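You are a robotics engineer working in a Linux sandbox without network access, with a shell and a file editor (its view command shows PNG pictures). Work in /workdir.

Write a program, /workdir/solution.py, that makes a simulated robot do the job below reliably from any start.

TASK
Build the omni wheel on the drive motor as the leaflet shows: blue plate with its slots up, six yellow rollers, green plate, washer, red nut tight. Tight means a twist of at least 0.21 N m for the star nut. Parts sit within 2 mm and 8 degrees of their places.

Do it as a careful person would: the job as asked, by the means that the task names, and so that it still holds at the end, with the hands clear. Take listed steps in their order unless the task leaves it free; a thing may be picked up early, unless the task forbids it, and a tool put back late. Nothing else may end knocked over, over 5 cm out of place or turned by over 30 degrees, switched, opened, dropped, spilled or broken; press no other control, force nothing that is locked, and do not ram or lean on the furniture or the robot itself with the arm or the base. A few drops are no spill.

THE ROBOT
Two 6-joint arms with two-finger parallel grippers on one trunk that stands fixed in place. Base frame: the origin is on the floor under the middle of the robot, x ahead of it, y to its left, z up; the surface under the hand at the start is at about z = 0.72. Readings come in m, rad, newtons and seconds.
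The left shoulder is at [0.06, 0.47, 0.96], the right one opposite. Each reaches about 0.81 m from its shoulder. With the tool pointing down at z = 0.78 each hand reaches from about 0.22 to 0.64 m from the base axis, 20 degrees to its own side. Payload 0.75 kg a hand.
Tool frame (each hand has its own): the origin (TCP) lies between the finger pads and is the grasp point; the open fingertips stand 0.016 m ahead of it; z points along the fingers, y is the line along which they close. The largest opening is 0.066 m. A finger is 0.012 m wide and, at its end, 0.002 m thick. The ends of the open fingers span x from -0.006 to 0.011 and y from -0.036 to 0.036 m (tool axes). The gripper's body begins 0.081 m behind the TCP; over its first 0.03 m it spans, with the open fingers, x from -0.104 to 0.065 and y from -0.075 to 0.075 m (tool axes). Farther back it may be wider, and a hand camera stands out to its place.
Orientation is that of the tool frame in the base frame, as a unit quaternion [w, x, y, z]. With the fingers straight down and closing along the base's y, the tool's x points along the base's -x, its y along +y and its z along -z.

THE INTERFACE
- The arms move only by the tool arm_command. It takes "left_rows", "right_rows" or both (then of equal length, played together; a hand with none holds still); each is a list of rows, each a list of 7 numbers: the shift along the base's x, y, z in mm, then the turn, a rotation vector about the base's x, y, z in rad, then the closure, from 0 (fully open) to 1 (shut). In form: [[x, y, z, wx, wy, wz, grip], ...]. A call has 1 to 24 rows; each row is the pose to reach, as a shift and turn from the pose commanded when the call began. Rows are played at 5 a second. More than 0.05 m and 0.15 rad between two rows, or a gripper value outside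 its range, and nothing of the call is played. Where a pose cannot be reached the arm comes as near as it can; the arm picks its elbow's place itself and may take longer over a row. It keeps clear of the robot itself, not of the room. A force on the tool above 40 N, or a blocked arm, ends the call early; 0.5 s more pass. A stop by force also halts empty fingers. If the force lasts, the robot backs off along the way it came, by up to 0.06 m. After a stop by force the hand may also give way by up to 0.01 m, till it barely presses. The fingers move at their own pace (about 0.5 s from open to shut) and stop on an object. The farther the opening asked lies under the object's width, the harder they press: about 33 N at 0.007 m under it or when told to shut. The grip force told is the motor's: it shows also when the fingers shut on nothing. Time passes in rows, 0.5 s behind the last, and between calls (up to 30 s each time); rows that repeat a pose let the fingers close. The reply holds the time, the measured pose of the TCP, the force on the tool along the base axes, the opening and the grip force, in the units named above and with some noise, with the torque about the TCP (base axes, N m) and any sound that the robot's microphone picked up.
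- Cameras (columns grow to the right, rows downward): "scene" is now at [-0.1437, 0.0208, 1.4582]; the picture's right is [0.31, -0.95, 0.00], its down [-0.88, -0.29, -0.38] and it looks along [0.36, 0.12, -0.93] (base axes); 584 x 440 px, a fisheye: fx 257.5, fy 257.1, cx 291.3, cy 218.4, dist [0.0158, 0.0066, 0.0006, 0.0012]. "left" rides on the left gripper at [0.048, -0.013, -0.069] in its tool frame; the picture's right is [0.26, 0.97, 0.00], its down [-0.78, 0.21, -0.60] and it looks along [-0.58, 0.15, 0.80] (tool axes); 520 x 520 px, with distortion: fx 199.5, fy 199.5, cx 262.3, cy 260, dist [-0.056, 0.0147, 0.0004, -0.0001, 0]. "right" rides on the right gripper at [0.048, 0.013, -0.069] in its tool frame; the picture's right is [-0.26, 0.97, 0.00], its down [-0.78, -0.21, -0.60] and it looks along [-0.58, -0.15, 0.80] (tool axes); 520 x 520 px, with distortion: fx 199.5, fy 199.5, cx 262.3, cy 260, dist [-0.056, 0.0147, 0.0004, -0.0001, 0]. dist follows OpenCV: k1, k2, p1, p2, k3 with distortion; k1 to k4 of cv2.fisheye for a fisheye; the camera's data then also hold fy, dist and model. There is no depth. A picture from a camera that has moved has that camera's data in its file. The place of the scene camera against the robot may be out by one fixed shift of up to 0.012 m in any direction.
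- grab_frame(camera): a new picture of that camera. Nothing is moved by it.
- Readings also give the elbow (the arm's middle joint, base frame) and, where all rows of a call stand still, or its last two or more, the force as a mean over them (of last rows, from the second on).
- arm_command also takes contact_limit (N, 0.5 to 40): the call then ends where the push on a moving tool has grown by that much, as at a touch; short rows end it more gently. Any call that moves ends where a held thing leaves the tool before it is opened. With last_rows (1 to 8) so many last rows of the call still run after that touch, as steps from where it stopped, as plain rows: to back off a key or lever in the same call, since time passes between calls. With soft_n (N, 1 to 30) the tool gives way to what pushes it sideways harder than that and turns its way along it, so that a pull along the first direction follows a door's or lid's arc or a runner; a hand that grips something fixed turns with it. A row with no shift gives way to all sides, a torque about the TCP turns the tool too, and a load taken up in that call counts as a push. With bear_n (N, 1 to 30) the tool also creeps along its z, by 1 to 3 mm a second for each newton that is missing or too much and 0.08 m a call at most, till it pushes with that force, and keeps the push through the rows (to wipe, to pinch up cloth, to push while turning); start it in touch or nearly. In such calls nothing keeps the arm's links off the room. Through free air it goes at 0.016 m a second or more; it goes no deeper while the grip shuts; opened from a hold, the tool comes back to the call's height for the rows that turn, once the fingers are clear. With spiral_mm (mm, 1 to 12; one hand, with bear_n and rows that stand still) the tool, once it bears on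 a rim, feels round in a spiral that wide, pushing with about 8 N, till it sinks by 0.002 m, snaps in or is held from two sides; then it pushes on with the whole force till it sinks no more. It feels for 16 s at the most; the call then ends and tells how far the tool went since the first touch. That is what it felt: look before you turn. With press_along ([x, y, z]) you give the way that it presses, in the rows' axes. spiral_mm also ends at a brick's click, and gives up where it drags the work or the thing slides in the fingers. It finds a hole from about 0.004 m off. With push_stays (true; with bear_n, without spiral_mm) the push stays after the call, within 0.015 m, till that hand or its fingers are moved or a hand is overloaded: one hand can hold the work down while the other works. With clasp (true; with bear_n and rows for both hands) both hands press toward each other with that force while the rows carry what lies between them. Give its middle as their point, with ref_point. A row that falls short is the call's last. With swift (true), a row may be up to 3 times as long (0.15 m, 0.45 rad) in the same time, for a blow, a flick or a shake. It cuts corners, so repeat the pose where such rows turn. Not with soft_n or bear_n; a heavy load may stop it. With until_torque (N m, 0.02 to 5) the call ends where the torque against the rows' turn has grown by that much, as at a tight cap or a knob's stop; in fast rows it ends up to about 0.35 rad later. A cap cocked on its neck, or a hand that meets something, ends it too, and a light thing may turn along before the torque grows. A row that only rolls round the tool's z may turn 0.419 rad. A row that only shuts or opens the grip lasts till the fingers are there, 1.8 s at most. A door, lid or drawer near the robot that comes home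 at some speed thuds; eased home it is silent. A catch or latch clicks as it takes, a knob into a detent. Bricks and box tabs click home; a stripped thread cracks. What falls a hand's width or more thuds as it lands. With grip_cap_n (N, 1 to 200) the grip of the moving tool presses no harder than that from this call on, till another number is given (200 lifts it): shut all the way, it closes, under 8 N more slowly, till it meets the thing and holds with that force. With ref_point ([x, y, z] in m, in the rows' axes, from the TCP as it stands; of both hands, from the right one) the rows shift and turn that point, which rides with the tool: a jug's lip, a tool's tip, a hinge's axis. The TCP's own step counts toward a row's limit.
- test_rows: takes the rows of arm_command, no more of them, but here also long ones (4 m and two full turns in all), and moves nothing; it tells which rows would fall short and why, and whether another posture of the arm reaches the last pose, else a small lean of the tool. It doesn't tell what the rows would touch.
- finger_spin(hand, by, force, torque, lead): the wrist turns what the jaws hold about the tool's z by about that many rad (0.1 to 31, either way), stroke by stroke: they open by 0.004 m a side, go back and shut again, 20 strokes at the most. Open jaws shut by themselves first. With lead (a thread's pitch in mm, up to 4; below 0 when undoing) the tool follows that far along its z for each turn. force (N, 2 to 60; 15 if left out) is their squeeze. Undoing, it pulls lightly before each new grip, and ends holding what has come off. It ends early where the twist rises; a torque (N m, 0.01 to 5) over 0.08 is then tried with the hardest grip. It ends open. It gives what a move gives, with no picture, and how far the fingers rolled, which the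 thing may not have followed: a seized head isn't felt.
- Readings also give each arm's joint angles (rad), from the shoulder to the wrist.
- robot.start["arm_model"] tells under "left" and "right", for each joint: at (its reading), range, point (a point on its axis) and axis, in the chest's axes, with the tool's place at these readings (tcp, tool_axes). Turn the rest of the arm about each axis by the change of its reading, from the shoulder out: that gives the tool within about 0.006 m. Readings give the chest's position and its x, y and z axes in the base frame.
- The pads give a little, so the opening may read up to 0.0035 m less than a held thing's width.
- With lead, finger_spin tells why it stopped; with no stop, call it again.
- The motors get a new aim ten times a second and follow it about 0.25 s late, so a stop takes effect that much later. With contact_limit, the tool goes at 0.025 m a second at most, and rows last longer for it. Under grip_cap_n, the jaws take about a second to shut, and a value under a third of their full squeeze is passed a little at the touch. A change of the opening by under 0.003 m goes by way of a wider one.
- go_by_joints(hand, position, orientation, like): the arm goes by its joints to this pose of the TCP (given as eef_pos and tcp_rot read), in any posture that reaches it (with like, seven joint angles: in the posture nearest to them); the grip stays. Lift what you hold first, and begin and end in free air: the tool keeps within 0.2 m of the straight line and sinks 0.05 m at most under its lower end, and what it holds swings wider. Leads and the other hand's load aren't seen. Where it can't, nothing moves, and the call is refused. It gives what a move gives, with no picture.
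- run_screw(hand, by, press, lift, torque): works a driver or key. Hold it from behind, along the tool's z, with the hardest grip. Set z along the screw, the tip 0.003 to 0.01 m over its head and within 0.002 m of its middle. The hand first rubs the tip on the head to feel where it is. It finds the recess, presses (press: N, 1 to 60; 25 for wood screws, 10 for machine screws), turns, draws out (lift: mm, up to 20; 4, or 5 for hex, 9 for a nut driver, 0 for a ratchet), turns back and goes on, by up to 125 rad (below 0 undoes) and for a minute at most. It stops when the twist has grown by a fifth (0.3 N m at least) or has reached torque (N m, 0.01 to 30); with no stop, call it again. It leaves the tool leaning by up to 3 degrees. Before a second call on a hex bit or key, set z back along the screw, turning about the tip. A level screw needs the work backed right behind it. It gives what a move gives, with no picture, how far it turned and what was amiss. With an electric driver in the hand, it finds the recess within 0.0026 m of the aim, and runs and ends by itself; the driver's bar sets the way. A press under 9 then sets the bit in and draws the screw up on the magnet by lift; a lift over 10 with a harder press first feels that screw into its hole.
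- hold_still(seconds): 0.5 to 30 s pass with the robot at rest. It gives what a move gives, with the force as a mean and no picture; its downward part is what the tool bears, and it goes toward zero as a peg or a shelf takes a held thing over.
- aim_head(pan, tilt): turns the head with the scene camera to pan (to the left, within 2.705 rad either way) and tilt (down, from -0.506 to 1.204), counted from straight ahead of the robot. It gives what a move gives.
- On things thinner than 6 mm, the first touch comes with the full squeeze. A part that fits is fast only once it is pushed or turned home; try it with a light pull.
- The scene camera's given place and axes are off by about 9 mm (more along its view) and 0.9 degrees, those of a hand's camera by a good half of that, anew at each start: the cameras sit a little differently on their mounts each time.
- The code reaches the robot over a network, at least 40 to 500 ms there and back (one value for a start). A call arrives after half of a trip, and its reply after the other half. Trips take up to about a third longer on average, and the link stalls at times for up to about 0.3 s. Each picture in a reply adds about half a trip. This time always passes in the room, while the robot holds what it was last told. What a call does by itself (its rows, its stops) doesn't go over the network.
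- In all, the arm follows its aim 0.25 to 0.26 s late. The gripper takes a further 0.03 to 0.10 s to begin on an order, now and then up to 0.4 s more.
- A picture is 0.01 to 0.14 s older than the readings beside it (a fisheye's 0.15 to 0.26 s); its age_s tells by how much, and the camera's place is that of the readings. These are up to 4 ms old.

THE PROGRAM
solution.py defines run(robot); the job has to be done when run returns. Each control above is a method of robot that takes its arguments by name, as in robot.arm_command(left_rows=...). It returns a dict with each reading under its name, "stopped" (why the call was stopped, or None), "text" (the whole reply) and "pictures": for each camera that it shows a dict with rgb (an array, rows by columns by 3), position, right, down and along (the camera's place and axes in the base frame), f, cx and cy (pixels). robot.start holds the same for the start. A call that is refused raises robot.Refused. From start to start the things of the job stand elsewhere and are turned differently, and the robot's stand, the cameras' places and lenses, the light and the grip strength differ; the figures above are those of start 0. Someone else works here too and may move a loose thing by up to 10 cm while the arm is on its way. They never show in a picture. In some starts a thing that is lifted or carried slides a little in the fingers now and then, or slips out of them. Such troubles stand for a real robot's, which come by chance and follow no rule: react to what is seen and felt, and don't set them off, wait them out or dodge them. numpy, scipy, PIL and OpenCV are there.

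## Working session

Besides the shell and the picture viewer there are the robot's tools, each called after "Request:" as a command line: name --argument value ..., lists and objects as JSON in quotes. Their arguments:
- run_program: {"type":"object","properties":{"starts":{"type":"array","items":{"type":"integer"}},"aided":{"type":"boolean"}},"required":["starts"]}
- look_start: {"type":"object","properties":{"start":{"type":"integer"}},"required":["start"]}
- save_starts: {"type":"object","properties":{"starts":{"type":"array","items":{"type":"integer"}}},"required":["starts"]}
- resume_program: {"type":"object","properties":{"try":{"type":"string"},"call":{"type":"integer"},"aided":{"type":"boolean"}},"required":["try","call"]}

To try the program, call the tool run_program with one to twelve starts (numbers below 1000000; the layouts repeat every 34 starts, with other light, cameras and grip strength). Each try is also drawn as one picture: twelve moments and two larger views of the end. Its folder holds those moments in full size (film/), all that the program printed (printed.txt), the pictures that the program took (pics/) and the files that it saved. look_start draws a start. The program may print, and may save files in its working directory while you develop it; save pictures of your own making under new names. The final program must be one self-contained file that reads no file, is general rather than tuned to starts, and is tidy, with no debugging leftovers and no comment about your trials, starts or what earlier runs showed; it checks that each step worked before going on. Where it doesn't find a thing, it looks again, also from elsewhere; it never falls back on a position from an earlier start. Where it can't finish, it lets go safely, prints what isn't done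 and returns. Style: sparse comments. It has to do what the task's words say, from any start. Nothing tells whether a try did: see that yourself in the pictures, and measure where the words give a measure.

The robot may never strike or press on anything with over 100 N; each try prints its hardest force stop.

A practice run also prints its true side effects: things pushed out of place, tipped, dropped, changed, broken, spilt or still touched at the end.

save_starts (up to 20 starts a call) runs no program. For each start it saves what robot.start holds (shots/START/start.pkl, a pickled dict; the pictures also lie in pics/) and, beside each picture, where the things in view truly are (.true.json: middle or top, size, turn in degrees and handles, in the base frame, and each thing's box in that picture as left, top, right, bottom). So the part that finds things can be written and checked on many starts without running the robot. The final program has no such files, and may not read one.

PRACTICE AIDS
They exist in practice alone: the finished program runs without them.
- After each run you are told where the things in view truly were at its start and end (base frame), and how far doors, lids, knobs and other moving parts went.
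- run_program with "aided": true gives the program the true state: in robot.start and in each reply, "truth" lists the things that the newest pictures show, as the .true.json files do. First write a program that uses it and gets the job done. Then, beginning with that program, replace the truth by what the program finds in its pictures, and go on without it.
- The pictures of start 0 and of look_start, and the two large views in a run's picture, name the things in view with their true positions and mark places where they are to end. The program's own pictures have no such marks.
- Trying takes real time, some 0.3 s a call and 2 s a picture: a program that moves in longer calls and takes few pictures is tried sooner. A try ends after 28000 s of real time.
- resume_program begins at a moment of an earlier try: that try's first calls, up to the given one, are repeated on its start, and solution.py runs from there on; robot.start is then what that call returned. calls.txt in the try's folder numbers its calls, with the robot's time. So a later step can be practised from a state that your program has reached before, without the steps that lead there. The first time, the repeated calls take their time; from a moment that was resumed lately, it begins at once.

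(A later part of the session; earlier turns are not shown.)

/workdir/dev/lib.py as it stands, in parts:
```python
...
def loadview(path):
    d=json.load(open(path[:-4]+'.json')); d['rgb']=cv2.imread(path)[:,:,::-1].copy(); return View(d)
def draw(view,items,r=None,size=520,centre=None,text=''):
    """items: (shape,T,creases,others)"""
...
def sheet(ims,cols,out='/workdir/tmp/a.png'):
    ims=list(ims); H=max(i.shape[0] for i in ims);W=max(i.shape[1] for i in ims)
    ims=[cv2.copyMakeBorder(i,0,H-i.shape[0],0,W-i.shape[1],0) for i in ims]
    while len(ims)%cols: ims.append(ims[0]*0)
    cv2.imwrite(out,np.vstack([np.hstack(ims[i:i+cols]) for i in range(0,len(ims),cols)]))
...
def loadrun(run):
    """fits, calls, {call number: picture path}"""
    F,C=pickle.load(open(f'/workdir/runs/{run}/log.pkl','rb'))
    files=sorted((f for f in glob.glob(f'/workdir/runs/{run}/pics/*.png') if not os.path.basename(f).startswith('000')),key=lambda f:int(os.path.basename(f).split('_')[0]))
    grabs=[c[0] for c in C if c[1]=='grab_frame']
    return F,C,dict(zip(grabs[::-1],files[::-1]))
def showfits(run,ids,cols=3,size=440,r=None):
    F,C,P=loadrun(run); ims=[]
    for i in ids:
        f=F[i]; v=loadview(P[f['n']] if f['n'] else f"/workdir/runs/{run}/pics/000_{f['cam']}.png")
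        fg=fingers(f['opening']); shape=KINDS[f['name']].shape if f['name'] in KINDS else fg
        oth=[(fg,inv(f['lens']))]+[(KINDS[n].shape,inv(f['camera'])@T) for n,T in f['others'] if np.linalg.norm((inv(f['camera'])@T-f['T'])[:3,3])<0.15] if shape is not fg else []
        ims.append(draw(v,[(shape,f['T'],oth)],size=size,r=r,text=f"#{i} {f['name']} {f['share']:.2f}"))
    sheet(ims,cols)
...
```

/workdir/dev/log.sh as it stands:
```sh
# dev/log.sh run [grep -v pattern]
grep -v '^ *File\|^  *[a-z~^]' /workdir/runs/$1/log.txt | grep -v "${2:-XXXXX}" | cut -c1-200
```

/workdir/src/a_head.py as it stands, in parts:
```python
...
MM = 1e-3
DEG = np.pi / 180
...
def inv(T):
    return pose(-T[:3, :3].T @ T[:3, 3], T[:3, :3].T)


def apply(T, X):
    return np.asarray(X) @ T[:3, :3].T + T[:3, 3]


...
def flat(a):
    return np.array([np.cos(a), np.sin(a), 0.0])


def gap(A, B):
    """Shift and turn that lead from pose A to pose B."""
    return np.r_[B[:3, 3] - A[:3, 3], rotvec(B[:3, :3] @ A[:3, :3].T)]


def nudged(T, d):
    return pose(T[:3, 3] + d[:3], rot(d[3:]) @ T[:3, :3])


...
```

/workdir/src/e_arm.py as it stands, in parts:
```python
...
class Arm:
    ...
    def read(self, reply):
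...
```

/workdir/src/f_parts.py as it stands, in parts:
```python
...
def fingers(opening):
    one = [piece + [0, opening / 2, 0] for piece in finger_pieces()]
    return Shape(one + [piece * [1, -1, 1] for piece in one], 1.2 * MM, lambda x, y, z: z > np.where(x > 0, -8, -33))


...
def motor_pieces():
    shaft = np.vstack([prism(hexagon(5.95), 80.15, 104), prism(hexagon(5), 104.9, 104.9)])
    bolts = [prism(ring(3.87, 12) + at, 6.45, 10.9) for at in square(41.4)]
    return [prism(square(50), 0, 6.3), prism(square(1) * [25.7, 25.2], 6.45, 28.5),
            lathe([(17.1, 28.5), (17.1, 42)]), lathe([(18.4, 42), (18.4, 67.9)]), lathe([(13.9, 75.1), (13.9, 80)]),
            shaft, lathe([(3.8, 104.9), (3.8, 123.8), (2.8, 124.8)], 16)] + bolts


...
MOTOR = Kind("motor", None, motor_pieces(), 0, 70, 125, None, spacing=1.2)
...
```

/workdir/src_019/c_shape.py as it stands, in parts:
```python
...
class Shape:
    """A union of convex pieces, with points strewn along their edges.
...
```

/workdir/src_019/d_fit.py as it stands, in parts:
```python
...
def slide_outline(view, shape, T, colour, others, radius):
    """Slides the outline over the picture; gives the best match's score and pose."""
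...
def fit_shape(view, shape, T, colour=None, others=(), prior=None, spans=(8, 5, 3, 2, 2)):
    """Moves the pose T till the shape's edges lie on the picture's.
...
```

```bash
cd /workdir && sh dev/log.sh 020_start23 "checkpoint\|slide\|follow" | awk '$1<=60' | cut -c1-200; cat dev/lib.py | head -60
```

```text
   8      fit#0 motor pic 8 share 0.68 n 225 odd 7 blur 17.5 d [-8.7, -4.3, 3.1, -1.7, 1.2, 4.1]
  10      fit#1 motor pic 10 share 0.66 n 246 odd 22 blur 3.5 d [-7.2, 5.7, -1.6, -1.1, 0.2, 0.8]
  12      fit#2 motor pic 12 share 0.75 n 250 odd 13 blur 2.1 d [-3.8, 2.7, 3.5, 0.5, 0.8, -1.1]
  12      fit#3 fingers pic 12 share 0.97 n 102 odd 36 blur 6.0 d [-0.5, 3.5, 3.2, 0.9, -0.3, 0.6]
  12      fit#4 fingers pic 12 share 0.85 n 101 odd 20 blur 6.0 d [-3.5, 5.6, -5.7, 0.2, 0.8, -0.7]
  12      fit#5 fingers pic 12 share 0.99 n 104 odd 36 blur 6.0 d [-0.5, 3.4, 3.1, 0.9, -0.2, 0.6]
  12      fit#6 fingers pic 12 share 0.98 n 102 odd 38 blur 6.0 d [-0.5, 3.4, 3.4, 0.9, -0.2, 0.6]
  15      fit#7 motor pic 15 share 0.78 n 241 odd 10 blur 14.0 d [10.0, 10.2, 15.6, 1.4, 1.2, 0.1]
  17      fit#8 motor pic 17 share 0.77 n 284 odd 15 blur 3.7 d [-2.5, 1.5, -2.6, -1.7, 0.1, -1.6]
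  19      fit#9 motor pic 19 share 0.73 n 262 odd 9 blur 2.5 d [0.4, 1.1, 3.4, -1.0, 0.3, 0.0]
  19      fit#10 fingers pic 19 share 1.00 n 95 odd 18 blur 6.4 d [-3.2, -1.3, -2.4, -0.3, 0.4, 0.3]
  19      fit#11 fingers pic 19 share 0.97 n 92 odd 17 blur 6.4 d [-3.1, -1.3, -2.3, -0.3, 0.4, 0.3]
  19      fit#12 fingers pic 19 share 0.98 n 93 odd 17 blur 6.4 d [-3.1, -1.4, -2.2, -0.2, 0.4, 0.3]
  19      fit#13 fingers pic 19 share 1.00 n 95 odd 17 blur 6.4 d [-3.1, -1.3, -2.2, -0.3, 0.3, 0.2]
  19    56 leads {'blue plate': 1, 'roller': 4, 'green plate': 1, 'nut': 1}
  19    56 motor motor@[449.6, 61.6, 718.6] yaw 1.6 tilt 0.0 leaflet [0.5234 0.368 ] 4.727058476092278 2
  22      fit#14 green plate pic 22 share 0.96 n 95 odd 7 blur 4.2 d [-10.1, -1.9, 17.4, 0.1, -3.0, 6.1]
  22    75 spotted green plate@[485.4, -75.2, 721.2] yaw -25.6 tilt 2.4 | err [-17.6, 0.8, -6.8] yaw -6.6 tilt 0
  22      fit#15 roller pic 22 share 0.91 n 19 odd 1 blur 4.2 d [2.2, -2.0, 8.0, -3.1, 1.8, -3.7]
  22    75 spotted roller@[571.9, 82.7, 727.2] yaw -85.5 tilt 0.3 | err [5.9, -9.3, -2.8] yaw -9.5 tilt 0
  22      fit#16 roller pic 22 share 0.85 n 16 odd 2 blur 3.4 d [1.6, -3.5, 13.1, -1.6, 9.7, -8.9]
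  22    75 spotted roller@[571.7, 39.7, 725.0] yaw 73.4 tilt 0.2 | err [0.7, -12.3, -5.0] yaw -11.6 tilt 11
  22      fit#17 washer pic 22 share 0.38 n 5 odd 2 blur 2.7 d [-1.5, 1.1, -7.2, 0.1, -0.4, 0.3]
  22      fit#18 washer pic 22 share 0.45 n 9 odd 3 blur 2.8 d [1.1, 1.3, -14.8, -0.1, -0.6, 0.3]
  22      fit#19 washer pic 22 share 0.66 n 14 odd 1 blur 3.4 d [0.6, -2.7, -1.8, 0.1, 0.7, -0.8]
  22      fit#20 washer pic 22 share 0.28 n 7 odd 6 blur 3.5 d [-6.8, 1.6, -7.3, -0.0, -0.1, 0.2]
  24      fit#21 roller pic 24 share 0.73 n 13 odd 9 blur 3.8 d [-7.2, 4.4, -8.6, -0.3, -0.4, -0.2]
  24      fit#22 roller pic 24 share 0.87 n 15 odd 4 blur 4.9 d [-8.8, 1.1, -1.1, 2.5, -0.8, 4.5]
  24      fit#23 roller pic 24 share 0.52 n 9 odd 0 blur 3.3 d [0.2, -0.3, 0.2, 0.0, 0.2, 0.4]
  24      fit#24 roller pic 24 share 0.65 n 10 odd 0 blur 4.5 d [-1.2, 1.1, -0.0, 4.6, -0.3, 2.8]
  24      fit#25 roller pic 24 share 0.00 n 0 odd 1 blur 3.4 d [-0.6, -2.7, -1.2, 0.0, 0.0, 0.0]
  24      fit#26 roller pic 24 share 0.00 n 0 odd 0 blur 3.5 d [0.0, 0.0, 0.0, 0.0, 0.0, -0.0]
  24      fit#27 washer pic 24 share 0.00 n 0 odd 1 blur 2.9 d [0.2, -3.5, -1.1, 0.0, 0.0, 0.0]
  24      fit#28 washer pic 24 share 0.38 n 31 odd 2 blur 7.3 d [0.0, 4.5, 1.4, -0.5, 1.7, -0.5]
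  24      fit#29 washer pic 24 share 0.53 n 27 odd 3 blur 6.1 d [3.3, 4.3, 1.8, -0.4, 3.4, 1.7]
  24      fit#30 washer pic 24 share 0.44 n 8 odd 6 blur 3.4 d [4.1, -5.8, -11.5, 1.1, 0.0, -0.2]
  24    83 shadow roller@[569.3, 83.2, 729.9] yaw -85.1 tilt 0.3 | err [3.3, -8.8, -0.1] yaw -9.1 tilt 0 inf inf
  24    83 shadow roller@[571.8, 39.9, 724.6] yaw 73.9 tilt 0.1 | err [0.8, -12.1, -5.4] yaw -11.1 tilt 11 inf inf
  28      fit#31 green plate pic 28 share 0.41 n 31 odd 27 blur 2.2 d [-5.9, 10.1, -0.3, 0.5, -0.1, -1.4]
  28      fit#32 green plate pic 28 share 0.93 n 69 odd 8 blur 3.7 d [-6.1, 10.1, -1.9, 2.3, -4.6, 5.1]
  28      fit#33 blue plate pic 28 share 0.87 n 141 odd 2 blur 3.9 d [-1.3, 7.1, -8.9, -0.1, 4.6, -5.4]
  28    98 spotted blue plate@[346.9, -115.5, 739.8] yaw -3.0 tilt 0.3 | err [-8.1, -4.5, -2.2] yaw 2.0 tilt 0
  28      fit#34 roller pic 28 share 0.90 n 20 odd 0 blur 2.8 d [2.7, -2.4, 4.6, -0.5, 1.6, -1.8]
  28    98 spotted roller@[280.3, 33.5, 730.7] yaw -87.5 tilt 0.0 | err [-13.7, -7.5, 0.7] yaw 2.5 tilt 0
  28      fit#35 roller pic 28 share 0.74 n 12 odd 1 blur 3.0 d [0.6, -1.7, 4.9, 0.7, -1.8, 1.3]
  28    98 spotted roller@[318.6, -18.7, 730.3] yaw 72.7 tilt 0.0 | err [-12.4, -5.7, 0.3] yaw 0.7 tilt 0
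  28      fit#36 washer pic 28 share 0.89 n 34 odd 0 blur 3.6 d [1.3, 2.2, -2.8, 0.2, 0.4, -1.9]
  28    98 spotted washer@[369.6, -194.5, 744.7] yaw 1.8 tilt 0.1 | err [-7.4, -1.5, 3.7] yaw 0.0 tilt 0
  28    98 choose [[4.0]]
  28    98 plan right blue plate@[346.6, -115.0, 740.2] yaw -3.0 tilt 0.3 | err [-8.4, -4.0, -1.8] yaw 2.0 tilt 0 5 0
  31      fit#37 blue plate pic 31 share 0.80 n 177 odd 1 blur 4.2 d [-1.1, 0.6, -1.1, -0.1, -0.2, -0.8]
  31   108 seen blue plate@[345.6, -115.1, 741.3] yaw -2.9 tilt 0.6 | err [-9.4, -4.1, -0.7] yaw 2.1 tilt 0
  34      fit#38 blue plate pic 34 share 0.77 n 153 odd 1 blur 0.8 d [0.3, -0.1, -0.3, 0.3, -0.2, -0.1]
  34      fit#39 blue plate pic 34 share 0.78 n 155 odd 0 blur 8.0 d [0.3, -0.1, -0.3, 0.3, -0.3, -0.2]
  34   112 seen blue plate@[345.6, -114.8, 741.3] yaw -3.0 tilt 0.8 | err [-9.4, -3.8, -0.7] yaw 2.0 tilt 0
  34   112 gate [-1.2, -0.5, 0.3, -0.2, 0.3, -0.0]
  36   116 landed [0.4, 0.2, 0.9, -0.1, 0.3, -0.2]
  38   118 closed 0.0448 28.5
  40      fit#40 blue plate pic 40 share 0.74 n 122 odd 0 blur 2.2 d [0.0, 0.1, -0.2, 0.1, -0.0, 0.4]
  40      fit#41 blue plate pic 40 share 0.73 n 122 odd 0 blur 8.7 d [0.0, 0.1, -0.2, 0.1, -0.0, 0.4]
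  40   120 held [-0.1, 0.0, -0.4, 0.2, 0.4, 0.3] blue plate@[346.8, -115.9, 776.0] yaw -3.2 tilt 0.7 | err [-9.2, -3.9, -1.0] yaw 1.8 tilt 0
  42      fit#42 blue plate pic 42 share 0.79 n 132 odd 1 blur 0.7 d [-0.1, 0.0, -0.2, -0.3, 0.4, 0.2]
  42      fit#43 blue plate pic 42 share 0.79 n 131 odd 0 blur 8.5 d [-0.1, 0.0, -0.2, -0.3, 0.5, 0.3]
  42   126 held [0.1, -0.1, -0.5, -0.1, 0.0, 0.2] blue plate@[440.5, 66.7, 858.6] yaw 92.6 tilt 0.2 | err [-8.5, -2.3, 0.6] yaw 1.6 tilt 1
  42      fit#44 motor pic 42 share 0.85 n 316 odd 5 blur 2.0 d [0.3, -0.4, -1.6, 0.1, -0.3, 0.5]
  44   131 trouble the arm is held up
  49      fit#45 blue plate pic 49 share 0.75 n 125 odd 0 blur 0.7 d [0.0, 0.0, -0.1, 0.0, -0.0, -0.0]
  49      fit#46 blue plate pic 49 share 0.75 n 125 odd 0 blur 8.5 d [0.0, 0.1, -0.1, 0.0, -0.0, -0.0]
  49   135 held [0.0, -0.1, -0.6, -0.1, 0.0, 0.2] blue plate@[442.7, 62.6, 854.2] yaw 91.8 tilt 0.8 | err [-8.3, -1.4, 0.2] yaw 1.8 tilt 2
  49      fit#47 motor pic 49 share 0.82 n 304 odd 2 blur 0.2 d [0.3, 0.2, -0.2, -0.0, -0.0, 0.1]
  51   139 trouble the arm is held up
  55      fit#48 blue plate pic 55 share 0.76 n 127 odd 0 blur 0.7 d [0.0, 0.0, -0.0, 0.4, -0.0, -0.0]
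  55      fit#49 blue plate pic 55 share 0.75 n 125 odd 0 blur 8.5 d [0.0, 0.0, -0.0, 0.4, -0.1, -0.1]
  55   143 held [-0.0, -0.1, -0.6, -0.1, 0.4, 0.2] blue plate@[443.5, 64.5, 853.5] yaw 92.0 tilt 0.6 | err [-8.5, -2.5, 0.5] yaw 2.0 tilt 2
  55      fit#50 motor pic 55 share 0.80 n 280 odd 4 blur 0.2 d [-0.2, -0.0, -0.4, 0.1, -0.1, 0.0]
  57   147 trouble the arm is held up
  58   148 stopover 5.757263141094208 2 [ 0.4968 -0.2467  0.7288]

import os; os.environ['OPENBLAS_NUM_THREADS']='1'
from scipy.spatial import cKDTree
import glob,pickle,json,os,time,sys
def L(*a): pass
for _f in sorted(glob.glob('/workdir/src/*.py')): exec(compile(open(_f).read(),_f,'exec'))
np.set_printoptions(precision=4,suppress=True,linewidth=200)
def loadview(path):
    d=json.load(open(path[:-4]+'.json')); d['rgb']=cv2.imread(path)[:,:,::-1].copy(); return View(d)
def draw(view,items,r=None,size=520,centre=None,text=''):
    """items: (shape,T,creases,others)"""
    P=[]
    for it in items:
        idx,uv,n=outline(view,it[0],it[1],it[2] if len(it)>2 else ()); P.append(uv)
    A=P[0] if len(P[0]) else np.array([[0,0],[520,520.]])
    c=(A.min(0)+A.max(0))/2 if centre is None else np.array(centre,float); r=r or (A.max(0)-A.min(0)).max()/2*1.15+4
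    s=size/2/r; M=np.array([[s,0,size/2-s*c[0]],[0,s,size/2-s*c[1]]])
    im=cv2.warpAffine(np.clip(view.rgb,0,255).astype(np.uint8)[:,:,::-1].copy(),M,(size,size),flags=cv2.INTER_CUBIC)
    for uv,col in zip(P,[(0,0,255),(255,0,255),(0,255,0),(255,255,0)]*9):
        for q in uv*s+M[:,2]: cv2.circle(im,(int(q[0]*8),int(q[1]*8)),6,col,-1,cv2.LINE_AA,3)
    cv2.putText(im,text,(4,16),0,0.5,(0,255,255),1)
    return im
def sheet(ims,cols,out='/workdir/tmp/a.png'):
    ims=list(ims); H=max(i.shape[0] for i in ims);W=max(i.shape[1] for i in ims)
    ims=[cv2.copyMakeBorder(i,0,H-i.shape[0],0,W-i.shape[1],0) for i in ims]
    while len(ims)%cols: ims.append(ims[0]*0)
    cv2.imwrite(out,np.vstack([np.hstack(ims[i:i+cols]) for i in range(0,len(ims),cols)]))
def orthoim(view,T,z,half,res,img=None):
    g=np.arange(-half,half+1e-9,res); X,Y=np.meshgrid(g,-g)
    uv=view.project(apply(T,np.stack([X,Y,X*0+z],-1)*MM)).astype(np.float32)
    return cv2.remap(view.rgb if img is None else img,uv,None,cv2.INTER_CUBIC)
def truth(t):
    t=t['things'] if isinstance(t,dict) else t
    d={}
    for x in t: d.setdefault(x['name'],[]).append(x)
    return d
def tune(build,par,obs,colour,iters=4,free=None,spans=(4,2,2),verbose=True):
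    """obs: list of [view,T,others]; par: dict. Joint fit of dimensions and poses."""
    names=free or list(par)
    for it in range(iters):
        S=build(**par); Sd=[build(**{**par,n:par[n]+0.25}) for n in names]
        key=lambda D:np.c_[D.points,2e-3*(D.n1+D.n2)]; Sd=[D.points[cKDTree(key(D)).query(key(S))[1]]-S.points for D in Sd]; Sd=[e-S.tangents*(e*S.tangents).sum(1)[:,None] for e in Sd]; Sd=[e*(np.linalg.norm(e,axis=1)<0.6e-3)[:,None] for e in Sd]
        H=np.zeros((len(names),)*2); g=np.zeros(len(names)); sh=[]
        for o in obs:
            v=o[0]; oth=o[2] if len(o)>2 else ()
            f=fit_shape(v,S,o[1],colour,oth,spans=spans); o[1]=T=f.T; sh.append((f.share,f.count))
            idx,uv,n=outline(v,S,T,oth)
            if len(idx)<12: continue
            off,sure=colour_edges(v,colour,uv,n,2.5) if colour else plain_edges(v,uv,n,2.5)
            X=apply(T,S.points[idx]); slope=np.stack([((v.project(X+1e-5*e)-uv)*n).sum(1) for e in np.eye(3)],1)/1e-5
            J=np.c_[slope,np.cross(X-T[:3,3],slope)]; K=[]
            for e in Sd: K.append(((e[idx]@T[:3,:3].T)*slope).sum(1)/0.25)
            K=np.array(K).T; w=sure/(1+(off/0.9)**2)**2*np.minimum(S.lengths[idx]*v.f[0]/X[:,2],4)/4
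            A=J.T@(J*w[:,None])+np.diag([1e2]*3+[1.]*3); B=J.T@(K*w[:,None]); Ai=np.linalg.inv(A)
            H+=K.T@(K*w[:,None])-B.T@Ai@B; g+=K.T@(w*off)-B.T@Ai@(J.T@(w*off))
        d=np.linalg.solve(H+np.eye(len(names))*2,g)
        for n,x in zip(names,d): par[n]+=float(np.clip(1.3*x,-1.5,1.5))
        if verbose: print(np.round(np.mean(sh,0),3),{k:round(x,2) for k,x in par.items()})
    return par
def run8(s):
    sh,_=pickle.load(open(f'/workdir/runs/008_start{s}/log.pkl','rb')); C=pickle.load(open(f'/workdir/tmp/cams{s}.pkl','rb')); T=truth(sh[0]['truth'])
```

```bash
cd /workdir && sed -n 60,120p dev/lib.py; cat > tmp/s.py <<'E'
exec(open('/workdir/dev/lib.py').read())
showfits('020_start23',[0,1,2,7,44,47],3,420,None)
E
python3 tmp/s.py; python3 -c "
import pickle
F,C=pickle.load(open('/workdir/runs/020_start23/log.pkl','rb'))
import json
print([ (t['name'],t['centre']) for t in json.load(open('/workdir/shots/23/pics/000_scene.true.json'))['things'] if 'motor' in t['name'] or 'drive' in t['name']])
"; ls shots/23/pics
```

```text
    sh,_=pickle.load(open(f'/workdir/runs/008_start{s}/log.pkl','rb')); C=pickle.load(open(f'/workdir/tmp/cams{s}.pkl','rb')); T=truth(sh[0]['truth'])
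    l=T['wheel leaflet'][0]; S=pose([*l['centre'][:2],0.72],rz((l['yaw']+90)*DEG)); V=[]
    for i,o in enumerate(sh):
        v=View(o['pic']); v.read=v.T; v.T=C.get(i,v.T); v.tag=o['tag']; v.o=o; v.i=i; V.append(v)
    return V,T,S
def grid(im,half,res,step=10):
    im=np.clip(im,0,255).astype(np.uint8)[:,:,::-1].copy(); n=im.shape[0]
    for k in np.arange(-half//step*step,half+1,step):
        p=int(round((k+half)/res)); c=(0,255,255) if k else (0,0,255)
        cv2.line(im,(p,0),(p,6),c); cv2.line(im,(0,p),(6,p),c); cv2.line(im,(p,n-7),(p,n),c); cv2.line(im,(n-7,p),(n,p),c)
    return im
def joints(run,hand):
    """per arm_command: (n, clock, rows of commanded q, reached q)"""
    F,C=pickle.load(open(f'/workdir/runs/{run}/log.pkl','rb'))
    class R: pass
    r=R(); r.start=pickle.load(open(f"/workdir/shots/{int(run.split('start')[1])%34}/start.pkl",'rb')); a=Arm(r,hand); out=[]; T=None
    for n,name,k,rep in C:
        if name=='go_by_joints' and k['hand']==hand: T=pose(k['position'],Rotation.from_quat(np.roll(k['orientation'],-1)).as_matrix())
        if name=='arm_command' and hand+'_rows' in k and T is not None:
            rows=np.array(k[hand+'_rows']); P=[nudged(T,x[:6]*[1e-3,1e-3,1e-3,1,1,1]) for x in rows]; T=P[-1]; a.read(rep)
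            out.append((n,rep['clock'],np.array([a.chain.ik(p) for p in P]),a.q.copy(),rows,rep))
            if rep['stopped']: T=a.chain.fk(a.q)
    return a,out
KINDS={k.name:k for k in (MOTOR,BLUE,GREEN,ROLLER,WASHER,NUT)}
def loadrun(run):
    """fits, calls, {call number: picture path}"""
    F,C=pickle.load(open(f'/workdir/runs/{run}/log.pkl','rb'))
    files=sorted((f for f in glob.glob(f'/workdir/runs/{run}/pics/*.png') if not os.path.basename(f).startswith('000')),key=lambda f:int(os.path.basename(f).split('_')[0]))
    grabs=[c[0] for c in C if c[1]=='grab_frame']
    return F,C,dict(zip(grabs[::-1],files[::-1]))
def showfits(run,ids,cols=3,size=440,r=None):
    F,C,P=loadrun(run); ims=[]
    for i in ids:
        f=F[i]; v=loadview(P[f['n']] if f['n'] else f"/workdir/runs/{run}/pics/000_{f['cam']}.png")
        fg=fingers(f['opening']); shape=KINDS[f['name']].shape if f['name'] in KINDS else fg
        oth=[(fg,inv(f['lens']))]+[(KINDS[n].shape,inv(f['camera'])@T) for n,T in f['others'] if np.linalg.norm((inv(f['camera'])@T-f['T'])[:3,3])<0.15] if shape is not fg else []
        ims.append(draw(v,[(shape,f['T'],oth)],size=size,r=r,text=f"#{i} {f['name']} {f['share']:.2f}"))
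    sheet(ims,cols)
import io
def loadck(run,n):
    import __main__
    d={k:v for k,v in globals().items() if isinstance(v,(Kind,Shape)) or (isinstance(v,type) and v.__module__==Job.__module__)}
    for k,v in list(d.items()):
        if isinstance(v,Kind): d.update({f'{k}.{i}':g for i,g in enumerate(v.grips)})
    class U(pickle.Unpickler):
        def persistent_load(s,n): return None if n=='robot' else d[n]
    return U(open(f'/workdir/runs/{run}/ck{n}.pkl','rb')).load()
[]
000_left.json
000_left.png
000_left.true.json
000_right.json
000_right.png
000_right.true.json
000_scene.json
000_scene.png
000_scene.true.json
```

View /workdir/tmp/a.png

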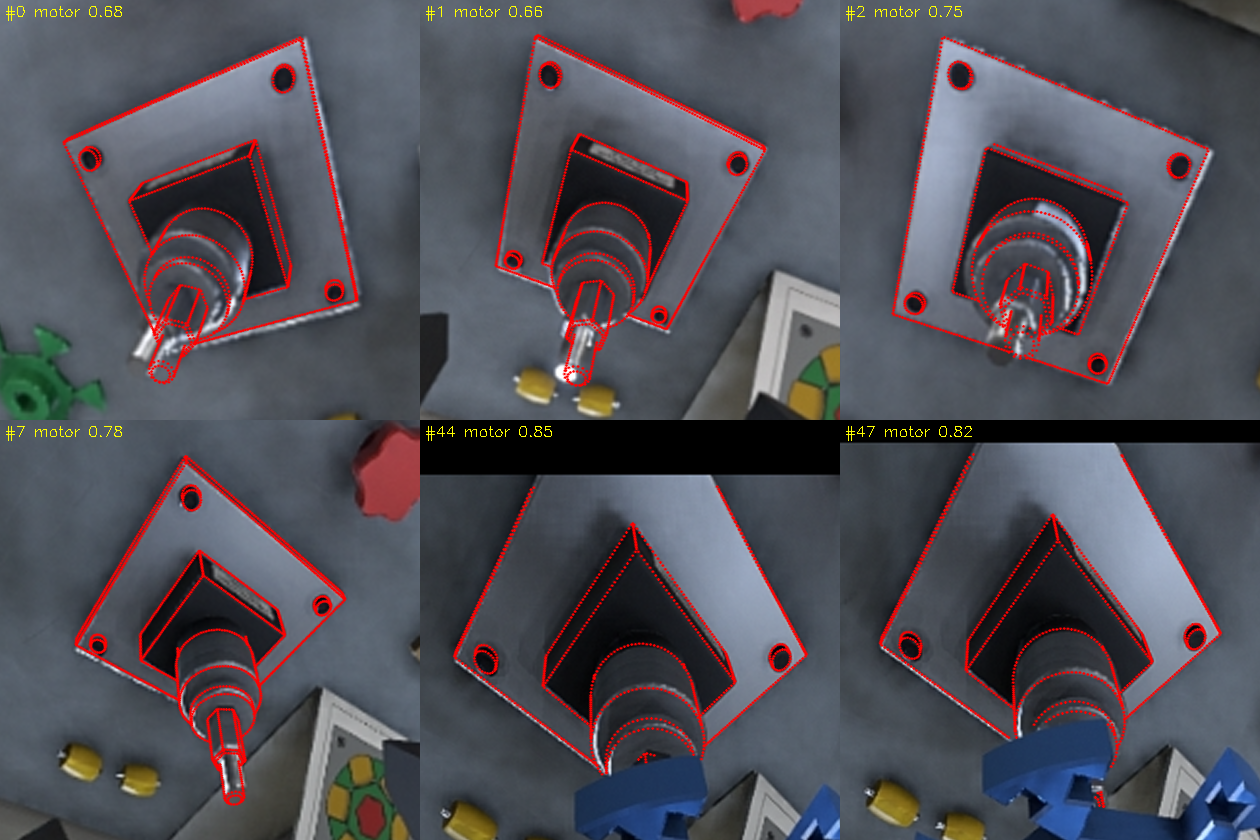

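```bash
cd /workdir && python3 -c "
import json
for t in json.load(open('/workdir/shots/23/pics/000_scene.true.json'))['things']: print(t['name'],t['centre'],t.get('yaw'))
"; cat dev/tunetest.py
```

```text
slotted plate [0.355, -0.111, 0.742] -65.0
wheel roller [0.571, 0.052, 0.73] 85.0
wheel roller [0.331, -0.013, 0.73] 72.0
wheel roller [0.252, 0.184, 0.73] 51.0
wheel roller [0.285, 0.128, 0.73] 104.0
wheel roller [0.566, 0.092, 0.73] 104.0
wheel roller [0.294, 0.041, 0.73] 90.0
cover plate [0.503, -0.076, 0.728] -139.0
thick washer [0.377, -0.193, 0.741] -75.0
star nut [0.352, 0.083, 0.732] -4.0
roller holder [0.355, 0.25, 0.726] -90.0
plate holder [0.363, -0.14, 0.731] -75.0
wheel leaflet [0.531, 0.362, 0.853] -87.0
exec(open('/workdir/dev/lib.py').read())
def pic(path):
    d=json.load(open(path[:-4]+'.json')); d['rgb']=cv2.imread(path)[:,:,::-1].copy(); return d
for run in sys.argv[1:]:
    F,C,P=loadrun(run); s=int(run.split('start')[1])
    class R: start=pickle.load(open(f'/workdir/shots/{s%34}/start.pkl','rb'))
    job=Job(R); g=job.gauge; f0=[f for f in F if f['name']=='motor'][0]
    M=(f0['camera']@f0['T'])[:3,3]; job.motor=Thing(MOTOR,pose([M[0]+0.008,M[1]-0.008,TABLE])); g.expect(job.motor,[16,16,2,2,2,40])
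    first=min([f['n'] for f in F if f['name'] not in('motor','fingers')]+[999]); V={a:[] for a in job.arms}; out={a:[] for a in job.arms}; t0=time.time()
    for n,name,k,r in C:
        if n>=first: break
        if name=='arm_command':
            for a in job.arms: a.read(r)
        if name=='grab_frame' and k['camera']!='scene':
            a=job.arms[HANDS.index(k['camera'])]; v=g.take(a,pic(P[n])); g.loosen(job.motor,[0,0,0,0,0,10])
            fit=g.match(v,job.motor,np.outer([0] if any(V.values()) else np.arange(-1,2)*8*DEG,UP)); out[a].append(f'{fit.share:.2f}')
            if fit.share>0.66: g.accept(v,job.motor,fit)
            V[a].append(v)
            if len(V[a])==3:
                for nm,op in (('max',np.max),('mean',np.mean)):
                    w=copy.copy(v); w.maps={}; w.rgb=op([x.rgb for x in V[a]],0); fit=g.match(w,None)
                    out[a].append(f"{nm} {fit.share:.2f} {(inv(fit.T)[:3,3]-a.mount[:3,3]).__mul__(1e3).round(1).tolist()} odd {fit.odd:.0f}")
                old=[f for f in F if f['name']=='fingers' and f['cam']==a.name][0]; out[a].append(f"old {(inv(old['T'])[:3,3]-a.mount[:3,3]).__mul__(1e3).round(1).tolist()}")
    for a in job.arms: print(run[2:].replace('start',''),a.name[0],' '.join(out[a]),round(time.time()-t0),flush=True)
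```

```bash
cd /workdir && cat src/c_shape.py src/d_fit.py; ls runs | tr '\n' ' '
```

```text
# ---------------------------------------------------------------- shapes

class Shape:
    """A union of convex pieces, with points strewn along their edges.

    keep picks the points that are fit to measure by; creases says whether edges within the outline show."""

    def __init__(self, pieces, spacing=0.8 * MM, keep=None, creases=False):
        planes, self.starts, self.creases, rows = [], [], creases, []
        for corners in pieces:
            hull = ConvexHull(corners)
            self.starts.append(sum(map(len, planes)))
            planes.append(hull.equations[np.unique(hull.equations.round(6), axis=0, return_index=True)[1]])
            for i, (tri, near) in enumerate(zip(hull.simplices, hull.neighbors)):
                for k, j in enumerate(near):
                    n1, n2 = hull.equations[i, :3], hull.equations[j, :3]
                    if j < i or n1 @ n2 > 1 - 1e-7:
                        continue
                    a, b = corners[np.delete(tri, k)]
                    length = np.linalg.norm(b - a)
                    count = max(1, round(length / spacing))
                    for s in (np.arange(count) + 0.5) / count:
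                        rows.append(np.r_[a + s * (b - a), (b - a) / length, n1, n2, length / count])
        self.planes = np.vstack(planes).astype(np.float32)
        rows = np.array(rows)
        for a, b in ((1, 1), (1, -0.3), (-0.3, 1)):
            rows = rows[self.depth(rows[:, :3] + 0.1 * MM * (a * rows[:, 6:9] + b * rows[:, 9:12])) > 0.005 * MM]
        rows = rows[keep(*rows[:, :3].T / MM)] if keep else rows
        self.points, self.tangents, self.n1, self.n2 = (rows[:, i:i + 3] for i in (0, 3, 6, 9))
        self.lengths = rows[:, 12]
        self.size = np.linalg.norm(np.vstack(pieces), axis=1).max()

    def depth(self, X):
        """Roughly how far points lie outside the shape."""
        d = X @ self.planes[:, :3].T + self.planes[:, 3]
        return np.maximum.reduceat(d, self.starts, axis=1).min(1)

    def reach(self, eye, directions):
        """Length of each ray up to the shape, infinite where it misses."""
        slope = directions.astype(np.float32) @ self.planes[:, :3].T
        slope[slope == 0] = 1e-12
        t = -(self.planes[:, :3] @ eye + self.planes[:, 3]).astype(np.float32) / slope
        enter = np.maximum.reduceat(np.where(slope < 0, t, 0), self.starts, axis=1)
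        leave = np.minimum.reduceat(np.where(slope > 0, t, np.inf), self.starts, axis=1)
        return np.where(enter < leave, enter, np.inf).min(1)

    def reach_from_camera(self, T, rays):
        return self.reach(inv(T)[:3, 3], rays @ T[:3, :3])


def prism(outline, z0, z1):
    outline = np.asarray(outline, float)
    return np.vstack([np.c_[outline, np.full(len(outline), z)] for z in (z0, z1)]) * MM


def box(low, high):
    return prism([(x, y) for x in (low[0], high[0]) for y in (low[1], high[1])], low[2], high[2])


def ring(radius, n, phase=0.0):
    a = phase + 2 * np.pi * np.arange(n) / n
    return radius * np.c_[np.cos(a), np.sin(a)]


def square(half):
    return ring(half * np.sqrt(2), 4, np.pi / 4)


def hexagon(apothem, phase=0.0):
    return ring(apothem / np.cos(SIXTH / 2), 6, phase)


def lathe(profile, n=32):
    """A convex body of revolution from (radius, height) pairs in mm."""
    return np.vstack([np.c_[ring(r, n), np.full(n, z)] for r, z in profile]) * MM


def sixfold(pieces):
    return [p @ rz(k * SIXTH).T for k in range(6) for p in pieces]


def hex_sector(inner, outer, z0, z1):
    t = np.tan(SIXTH / 2)
    return prism([(inner, -inner * t), (inner, inner * t), (outer, outer * t), (outer, -outer * t)], z0, z1)


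def post(core, half, rim, z0, z1):
    """The wedge between two roller pockets."""
    first = np.arcsin(half / rim)
    arc = [rim * flat(a)[:2] for a in np.linspace(first, SIXTH - first, 5)]
    foot = np.array([core, half, 0])
    return prism(arc + [foot[:2], (rz(SIXTH) @ (foot * [1, -1, 1]))[:2]], z0, z1)


# ---------------------------------------------------------------- fitting shapes to pictures

def outline(view, shape, T, others=(), clear=2.5):
    """Visible edge points of a shape at pose T in the camera's frame.

    Gives their indices, pixels and outward normals in the picture. The others are shapes with
    their poses, which hide it where they are in front, or anywhere if they look the same."""
    eye = inv(T)[:3, 3]
    sight = shape.points - eye
    f1, f2 = (sight * shape.n1).sum(1) < 0, (sight * shape.n2).sum(1) < 0
    wanted = f1 != f2
    if shape.creases:
        wanted |= f1 & f2 & ((shape.n1 * shape.n2).sum(1) < 0.8)
    idx = np.flatnonzero(wanted)
    X = apply(T, shape.points[idx])
    uv = view.project(X)
    along = view.project(X + 0.1 * MM * shape.tangents[idx] @ T[:3, :3].T) - uv
    normal = unit(along[:, ::-1] * [1, -1])
    side = view.project(X + 0.1 * MM * (shape.n1[idx] + shape.n2[idx]) @ T[:3, :3].T) - uv
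    normal *= np.where((normal * side).sum(1) < 0, -1, 1)[:, None]
    ok = view.inside(uv, 5) & (X[:, 2] > 0.01) & (np.linalg.norm(along, axis=1) > 0.02 * view.f[0] * MM / X[:, 2])
    idx, X, uv, normal = idx[ok], X[ok], uv[ok], normal[ok]
    if len(idx) == 0:
        return idx, uv, normal
    far = np.linalg.norm(X, axis=1)
    if shape.creases:
        ok = shape.reach_from_camera(T, view.rays(uv + 0.3 * normal)) > far - 1.0 * MM
    else:
        ok = np.ones(len(idx), bool)
        for d in (0.3, clear):
            ok[ok] = np.isinf(shape.reach_from_camera(T, view.rays(uv[ok] + d * normal[ok])))
    for other, where in others:
        for d in (-clear, clear):
            ok[ok] = other.reach_from_camera(where, view.rays(uv[ok] + d * normal[ok])) > far[ok] + (other is shape)
    return idx[ok], uv[ok], normal[ok]


def colour_edges(view, colour, uv, normal, span):
    """Offsets along the normals to where the colour ends, and how sure each is."""
    steps = np.arange(-span - 2, span + 2.01, 0.5)
    v = view.sample(view.colour(colour), uv[:, None] + steps[:, None] * normal[:, None])
    drop = (v[:, :-8] + v[:, 2:-6] - v[:, 6:-2] - v[:, 8:]) / 2
    steps = steps[4:-4]
    best = np.argmax(drop * np.exp(-0.5 * (steps / (1.2 * span)) ** 2), 1)
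    sure = drop[np.arange(len(uv)), best]
    offset = steps[best]
    fine = np.arange(-2.5, 2.51, 0.5)
    for _ in range(2):
        c = view.sample(view.rgb, uv[:, None] + (offset[:, None] + fine)[..., None] * normal[:, None])
        inner, outer = c[:, :2].mean(1), c[:, -2:].mean(1)
        across = inner - outer
        share = ((c - outer[:, None]) * across[:, None]).sum(-1) / ((across * across).sum(-1)[:, None] + 1)
        offset = offset + np.clip(np.clip(share, 0, 1).sum(1) * 0.5 - 2.75, -1.2, 1.2)
    return offset, ramp(sure, 0.2, 0.5)


def plain_edges(view, uv, normal, span):
    """The same for any edge, whatever its colours."""
    steps = np.arange(-span - 1.5, span + 1.51, 0.5)
    along = normal[:, None, ::-1] * [1, -1]
    at = uv[:, None] + steps[:, None] * normal[:, None]
    c = sum(view.sample(view.rgb, at + s * along) for s in (-1, 0, 1)) / 3
    rise = np.linalg.norm(c[:, 4:] - c[:, :-4], axis=-1) / ((c[:, 4:] + c[:, :-4]).mean(-1) + 60)
    steps = steps[2:-2]
    peak = (rise[:, 1:-1] >= rise[:, :-2]) & (rise[:, 1:-1] >= rise[:, 2:])
    worth = np.minimum(rise[:, 1:-1], 0.25) * peak * np.exp(-0.5 * (steps[1:-1] / (0.6 * span)) ** 2)
    best, row = np.argmax(worth, 1) + 1, np.arange(len(uv))
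    a, b, c = rise[row, best - 1], rise[row, best], rise[row, best + 1]
    offset = steps[best] + 0.5 * np.clip((a - c) / (2 * (a - 2 * b + c) - 1e-9), -0.5, 0.5)
    return offset, ramp(b, 0.03, 0.12) * (worth.max(1) > 0)


def slide_outline(view, shape, T, colour, others, radius):
    """Slides the outline over the picture; gives the best match's score and pose."""
    _, uv, normal = outline(view, shape, T, others)
    if len(uv) < 12:
        return 0.0, T
    picked = np.linspace(0, len(uv) - 1, min(len(uv), 160)).astype(int)
    radius = int(np.ceil(radius))
    image = view.colour(colour)[..., None] if colour else view.slopes()
    image = np.pad(image, ((radius, radius), (radius, radius), (0, 0)), mode="edge")

    def window(at):
        u, v = np.round(at).astype(int)
        return image[v:v + 2 * radius + 1, u:u + 2 * radius + 1]

    if colour:
        score = sum(window(p - 1.5 * n) - window(p + 1.5 * n) for p, n in zip(uv[picked], normal[picked]))[..., 0]
    else:
        score = sum(np.clip((np.abs(window(p) @ n) - np.abs(window(p) @ [n[1], -n[0]])) / 0.05, -0.5, 1)
                    for p, n in zip(uv[picked], normal[picked]))
    best = np.array(np.unravel_index(np.argmax(score), score.shape))[::-1] - radius
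    middle = uv.mean(0)
    R = turn_between(*view.rays(np.array([middle, middle + best])))
    pivot = view.rays(middle) * np.linalg.norm(apply(T, shape.points.mean(0)))
    return score.max() / len(picked), shifted(T, R @ pivot - pivot)


def shift_dark_shape(view, shape, T):
    """Some shifts of a dark shape in space that leave it darker just inside its outline than just outside."""
    idx, _, normal = outline(view, shape, T)
    idx, normal = idx[::2], normal[::2]
    light = cv2.GaussianBlur(np.log(view.rgb.mean(-1) + 20), (0, 0), 1.0)
    weight = 1 / (shape.points[:, 2].max() + 6 * MM - shape.points[idx, 2])

    def scores(T, step, count):
        shifts = np.moveaxis(np.mgrid[(slice(-count, count + 1),) * 3], 0, -1) * step
        uv = view.project(apply(T, shape.points[idx]) + shifts.reshape(-1, 1, 3))
        rise = view.sample(light, uv + 2000 * step * normal) - view.sample(light, uv - 2000 * step * normal)
        return shifts, (np.clip(rise, -0.35, 0.35) @ weight).reshape(shifts.shape[:3])

    shifts, score = scores(T, 2 * MM, 10)
    peaks = score == ndimage.maximum_filter(score, 3)
    for shift in shifts[peaks][np.argsort(-score[peaks])[:5]]:
        shifts, score = scores(shifted(T, shift), 0.6 * MM, 3)
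        yield shifted(T, shift + shifts[score == score.max()][0])


class Fit:
    """A shape's pose in the camera's frame, with what the picture tells about it.

    share is the part of the outline that was found, count its length in steps of four pixels."""

    def __init__(self, T, info, share, count):
        self.T, self.info, self.share, self.count = T, info, share, count


def fit_shape(view, shape, T, colour=None, others=(), prior=None, spans=(8, 5, 3, 2, 2)):
    """Moves the pose T till the shape's edges lie on the picture's.

    prior is (pose, 6x6 information) for shifts and turns about the shape's origin."""
    T0, firm = prior if prior else (T, np.diag([1 / 0.05 ** 2] * 3 + [1 / 0.5 ** 2] * 3))
    for span in spans:
        idx, uv, normal = outline(view, shape, T, others)
        if len(idx) < 12:
            return Fit(T, np.zeros((6, 6)), 0.0, 0.0)
        offset, sure = colour_edges(view, colour, uv, normal, span) if colour else plain_edges(view, uv, normal, span)
        goal = uv + offset[:, None] * normal
        # Neighbouring pixels tell much the same, so a point counts by the length that it stands for.
        X = apply(T, shape.points[idx])
        ends = view.project(X + shape.lengths[idx, None] * shape.tangents[idx] @ T[:3, :3].T)
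        weight = np.minimum(np.linalg.norm(ends - uv, axis=1), 4) / 4
        for _ in range(3):
            X = apply(T, shape.points[idx])
            at = view.project(X)
            slope = np.stack([((view.project(X + 1e-5 * e) - at) * normal).sum(1) for e in np.eye(3)], 1) / 1e-5
            J = np.c_[slope, np.cross(X - T[:3, 3], slope)]
            miss = ((goal - at) * normal).sum(1)
            scale = 0.25 * span
            w = weight * sure / (1 + (miss / scale) ** 2) ** 2 / max(scale, 0.5) ** 2
            info = J.T @ (J * w[:, None])
            T = nudged(T, np.linalg.solve(info + firm, J.T @ (w * miss) + firm @ gap(T, T0)))
    count = (weight * (np.abs(miss) < 1.0) * (sure > 0.3)).sum()
    return Fit(T, info, count / weight.sum(), count)


003_start0 004_start0 005_start0 005_start12 005_start15 006_start12 006_start15 006_start28 007_start0 007_start12 008_start20 008_start28 008_start5 008_start7 009_start13 009_start5 009_start7 010_start0 010_start18 010_start31 011_start0 012_start31 013_start0 013_start18 013_start31 014_start18 014_start31 015_start0 015_start10 016_start0 016_start22 016_start29 016_start6 017_start0 017_start22 017_start29 017_start6 018_start0 019_start0 019_start10 019_start12 019_start18 019_start22 019_start29 019_start3 019_start31 019_start4 019_start6 020_start1 020_start10 020_start12 020_start21 020_start22 020_start23 020_start25 020_start29 020_start3 020_start30 020_start5 020_start7 
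```

```bash
cd /workdir && cat dev/par.sh; cat > dev/mclimb.py <<'E'
exec(open('/workdir/dev/lib.py').read())
def climb(view,T,others):
    weak=np.diag(np.array([0.03]*3+[0.15]*3)**-2.)
    best=fit_shape(view,MOTOR.shape,T,None,others,(T,weak),(3,2,2))
    for _ in range(3):
        T=best.T; starts=[]
        for tilt,n in ((1.3,6),(2.6,10),(4,12),(5.5,14)):
            for a in np.arange(n)*6.28/n:
                t=nudged(T,np.r_[0,0,0,T[:3,:3]@flat(a)*tilt*DEG])
                starts.append(slide_outline(view,MOTOR.shape,t,None,others,4))
        starts.sort(key=lambda s:-s[0])
        f=max((fit_shape(view,MOTOR.shape,s,None,others,(s,weak),(4,3,2,2)) for _,s in starts[:8]),key=lambda f:f.share)
        if f.share<best.share+0.01: break
        best=f
    return best
for run in sys.argv[1:]:
    F,C,P=loadrun(run); first=min([f['n'] for f in F if f['name'] not in('motor','fingers')]+[999]); out=[]; t0=time.time()
    for f in F:
        if f['name']=='motor' and f['n']<first:
            v=loadview(P[f['n']]); oth=[(fingers(f['opening']),inv(f['lens']))]
            b=climb(v,f['T'],oth); d=gap(f['T'],b.T); top=np.linalg.norm(apply(f['T'],[0,0,.12])-apply(b.T,[0,0,.12]))
            out.append(f"{f['cam'][0]} {f['share']:.2f}>{b.share:.2f}({np.linalg.norm(d[3:])/DEG:.1f}d {top*1e3:.0f})")
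    print(run,' '.join(out),round(time.time()-t0),flush=True)
E
(python3 dev/mclimb.py 020_start{23,21,25,1,10,12} > tmp/o1 & python3 dev/mclimb.py 020_start{22,29,3,30,5,7} > tmp/o2; wait; cat tmp/o1 tmp/o2)
```

```text
# dev/par.sh script : run over all layouts on 2 cores
cd /workdir; (python3 $1 $(seq 0 2 33) > tmp/p0.txt 2>&1 &  python3 $1 $(seq 1 2 33) > tmp/p1.txt 2>&1; wait); sort -n tmp/p0.txt tmp/p1.txt | cut -c1-400
020_start23 l 0.68>0.81(3.6d 9) l 0.66>0.81(2.4d 6) l 0.75>0.84(2.8d 5) r 0.78>0.77(2.1d 4) r 0.77>0.81(1.2d 2) r 0.73>0.75(0.6d 1) 28
020_start21 l 0.87>0.86(0.1d 0) l 0.78>0.78(0.1d 0) l 0.81>0.81(0.1d 0) r 0.91>0.91(0.0d 0) r 0.86>0.86(0.1d 0) r 0.78>0.83(0.3d 1) 18
020_start25 l 0.82>0.82(0.3d 0) l 0.74>0.74(0.1d 0) l 0.76>0.76(0.0d 0) r 0.87>0.88(0.0d 0) r 0.82>0.83(0.2d 1) r 0.79>0.80(0.1d 0) 25
020_start1 l 0.48>0.86(5.6d 11) l 0.80>0.79(0.0d 0) l 0.76>0.75(0.1d 0) l 0.80>0.82(0.4d 1) r 0.86>0.88(0.0d 0) r 0.77>0.77(0.1d 0) r 0.78>0.78(0.0d 0) 34
020_start10 l 0.88>0.87(0.1d 0) l 0.75>0.74(0.1d 0) l 0.82>0.81(0.3d 0) r 0.89>0.89(0.1d 0) r 0.79>0.80(0.0d 0) r 0.76>0.76(0.1d 0) 21
020_start12 l 0.69>0.72(0.8d 2) l 0.71>0.76(1.1d 1) l 0.70>0.69(0.3d 1) r 0.82>0.86(1.5d 3) r 0.78>0.80(1.2d 2) r 0.83>0.83(0.1d 0) 33
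020_start22 l 0.84>0.85(0.1d 0) l 0.72>0.73(0.1d 0) l 0.87>0.88(0.1d 0) r 0.84>0.83(0.1d 0) r 0.43>0.70(2.6d 11) r 0.75>0.74(0.2d 1) r 0.78>0.77(0.0d 0) 28
020_start29 l 0.70>0.72(0.2d 0) l 0.75>0.76(0.2d 0) l 0.80>0.80(0.0d 0) r 0.85>0.86(0.0d 0) r 0.85>0.84(0.2d 0) r 0.85>0.85(0.2d 0) 19
020_start3 l 0.84>0.84(0.0d 0) l 0.78>0.79(0.1d 0) l 0.84>0.85(0.1d 0) r 0.81>0.80(0.1d 0) r 0.79>0.80(0.7d 1) r 0.79>0.79(0.3d 0) 20
020_start30 l 0.82>0.82(0.2d 0) l 0.83>0.84(0.1d 0) l 0.85>0.86(0.4d 1) r 0.86>0.86(0.1d 0) r 0.77>0.78(0.2d 0) r 0.81>0.81(0.3d 1) 23
020_start5 l 0.89>0.89(0.1d 0) l 0.80>0.79(0.0d 0) l 0.85>0.84(0.1d 0) r 0.86>0.85(0.1d 0) r 0.81>0.85(0.5d 0) r 0.77>0.77(0.1d 0) 25
020_start7 l 0.86>0.87(0.2d 0) l 0.79>0.79(0.0d 0) l 0.88>0.88(0.0d 0) r 0.90>0.90(0.0d 0) r 0.85>0.85(0.0d 0) r 0.84>0.86(0.2d 0) 25
```

```bash
cd /workdir && cat > dev/mclimb.py <<'E'
exec(open('/workdir/dev/lib.py').read())
SHAFT=Shape(motor_pieces()[4:7],0.8*MM,lambda x,y,z:z>81,True)
def shaft(view,T,others): return fit_shape(view,SHAFT,T,None,others,(T,1e14*np.eye(6)),(2,)).share
def climb(view,T,others):
    weak=np.diag(np.array([0.03]*3+[0.15]*3)**-2.)
    def fit(s,spans):
        f=fit_shape(view,MOTOR.shape,s,None,others,(s,weak),spans); f.shaft=shaft(view,f.T,others); f.score=f.share+0.25*f.shaft; return f
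    best=fit(T,(3,2,2))
    for _ in range(3):
        T=best.T; starts=[]
        for tilt,n in ((1.3,6),(2.6,10),(4,12),(5.5,14)):
            for a in np.arange(n)*6.28/n:
                t=nudged(T,np.r_[0,0,0,T[:3,:3]@flat(a)*tilt*DEG])
                starts.append(slide_outline(view,MOTOR.shape,t,None,others,4))
        starts.sort(key=lambda s:-s[0])
        f=max((fit(s,(4,3,2,2)) for _,s in starts[:8]),key=lambda f:f.score)
        if f.score<best.score+0.01: break
        best=f
    return best
ims=[]
for run in sys.argv[2:]:
    F,C,P=loadrun(run); first=min([f['n'] for f in F if f['name'] not in('motor','fingers')]+[999]); out=[]; t0=time.time()
    for f in F:
        if f['name']=='motor' and f['n']<first:
            v=loadview(P[f['n']]); oth=[(fingers(f['opening']),inv(f['lens']))]
            b=climb(v,f['T'],oth); d=gap(f['T'],b.T); top=np.linalg.norm(apply(f['T'],[0,0,.12])-apply(b.T,[0,0,.12]))
            out.append(f"{f['cam'][0]} {f['share']:.2f}/{shaft(v,f['T'],oth):.2f}>{b.share:.2f}/{b.shaft:.2f}({np.linalg.norm(d[3:])/DEG:.1f}d {top*1e3:.0f})")
            ims.append(draw(v,[(MOTOR.shape,b.T,oth)],size=320,text=out[-1]))
    print(run,' '.join(out),round(time.time()-t0),flush=True)
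sheet(ims,4,sys.argv[1])
E
(python3 dev/mclimb.py tmp/a.png 020_start{23,12} > tmp/o1 & python3 dev/mclimb.py tmp/b.png 020_start{22,1} > tmp/o2; wait; cat tmp/o1 tmp/o2)
```

```text
020_start23 l 0.68/0.41>0.81/0.62(3.6d 9) l 0.66/0.38>0.81/0.65(2.4d 6) l 0.75/0.46>0.83/0.72(2.4d 5) r 0.78/0.51>0.76/0.72(1.6d 2) r 0.77/0.71>0.81/0.82(1.2d 2) r 0.73/0.78>0.75/0.80(0.6d 1) 37
020_start12 l 0.69/0.66>0.72/0.67(0.8d 2) l 0.71/0.41>0.75/0.55(1.1d 1) l 0.70/0.58>0.69/0.66(2.0d 6) r 0.82/0.54>0.86/0.72(1.5d 3) r 0.78/0.57>0.81/0.80(1.2d 2) r 0.83/0.68>0.83/0.70(0.1d 0) 44
020_start22 l 0.84/0.72>0.85/0.72(0.1d 0) l 0.72/0.67>0.73/0.68(0.0d 0) l 0.87/0.64>0.88/0.64(0.1d 0) r 0.84/0.72>0.84/0.69(0.3d 1) r 0.43/0.68>0.70/0.67(2.6d 11) r 0.75/0.74>0.74/0.74(0.2d 1) r 0.78/0.74>0.78/0.76(0.1d 0) 38
020_start1 l 0.48/0.62>0.86/0.68(5.6d 11) l 0.80/0.64>0.79/0.64(0.0d 0) l 0.76/0.58>0.75/0.57(0.1d 0) l 0.80/0.75>0.81/0.78(0.6d 1) r 0.86/0.69>0.88/0.70(0.0d 0) r 0.77/0.74>0.77/0.74(0.1d 0) r 0.78/0.67>0.78/0.71(0.0d 0) 43
```

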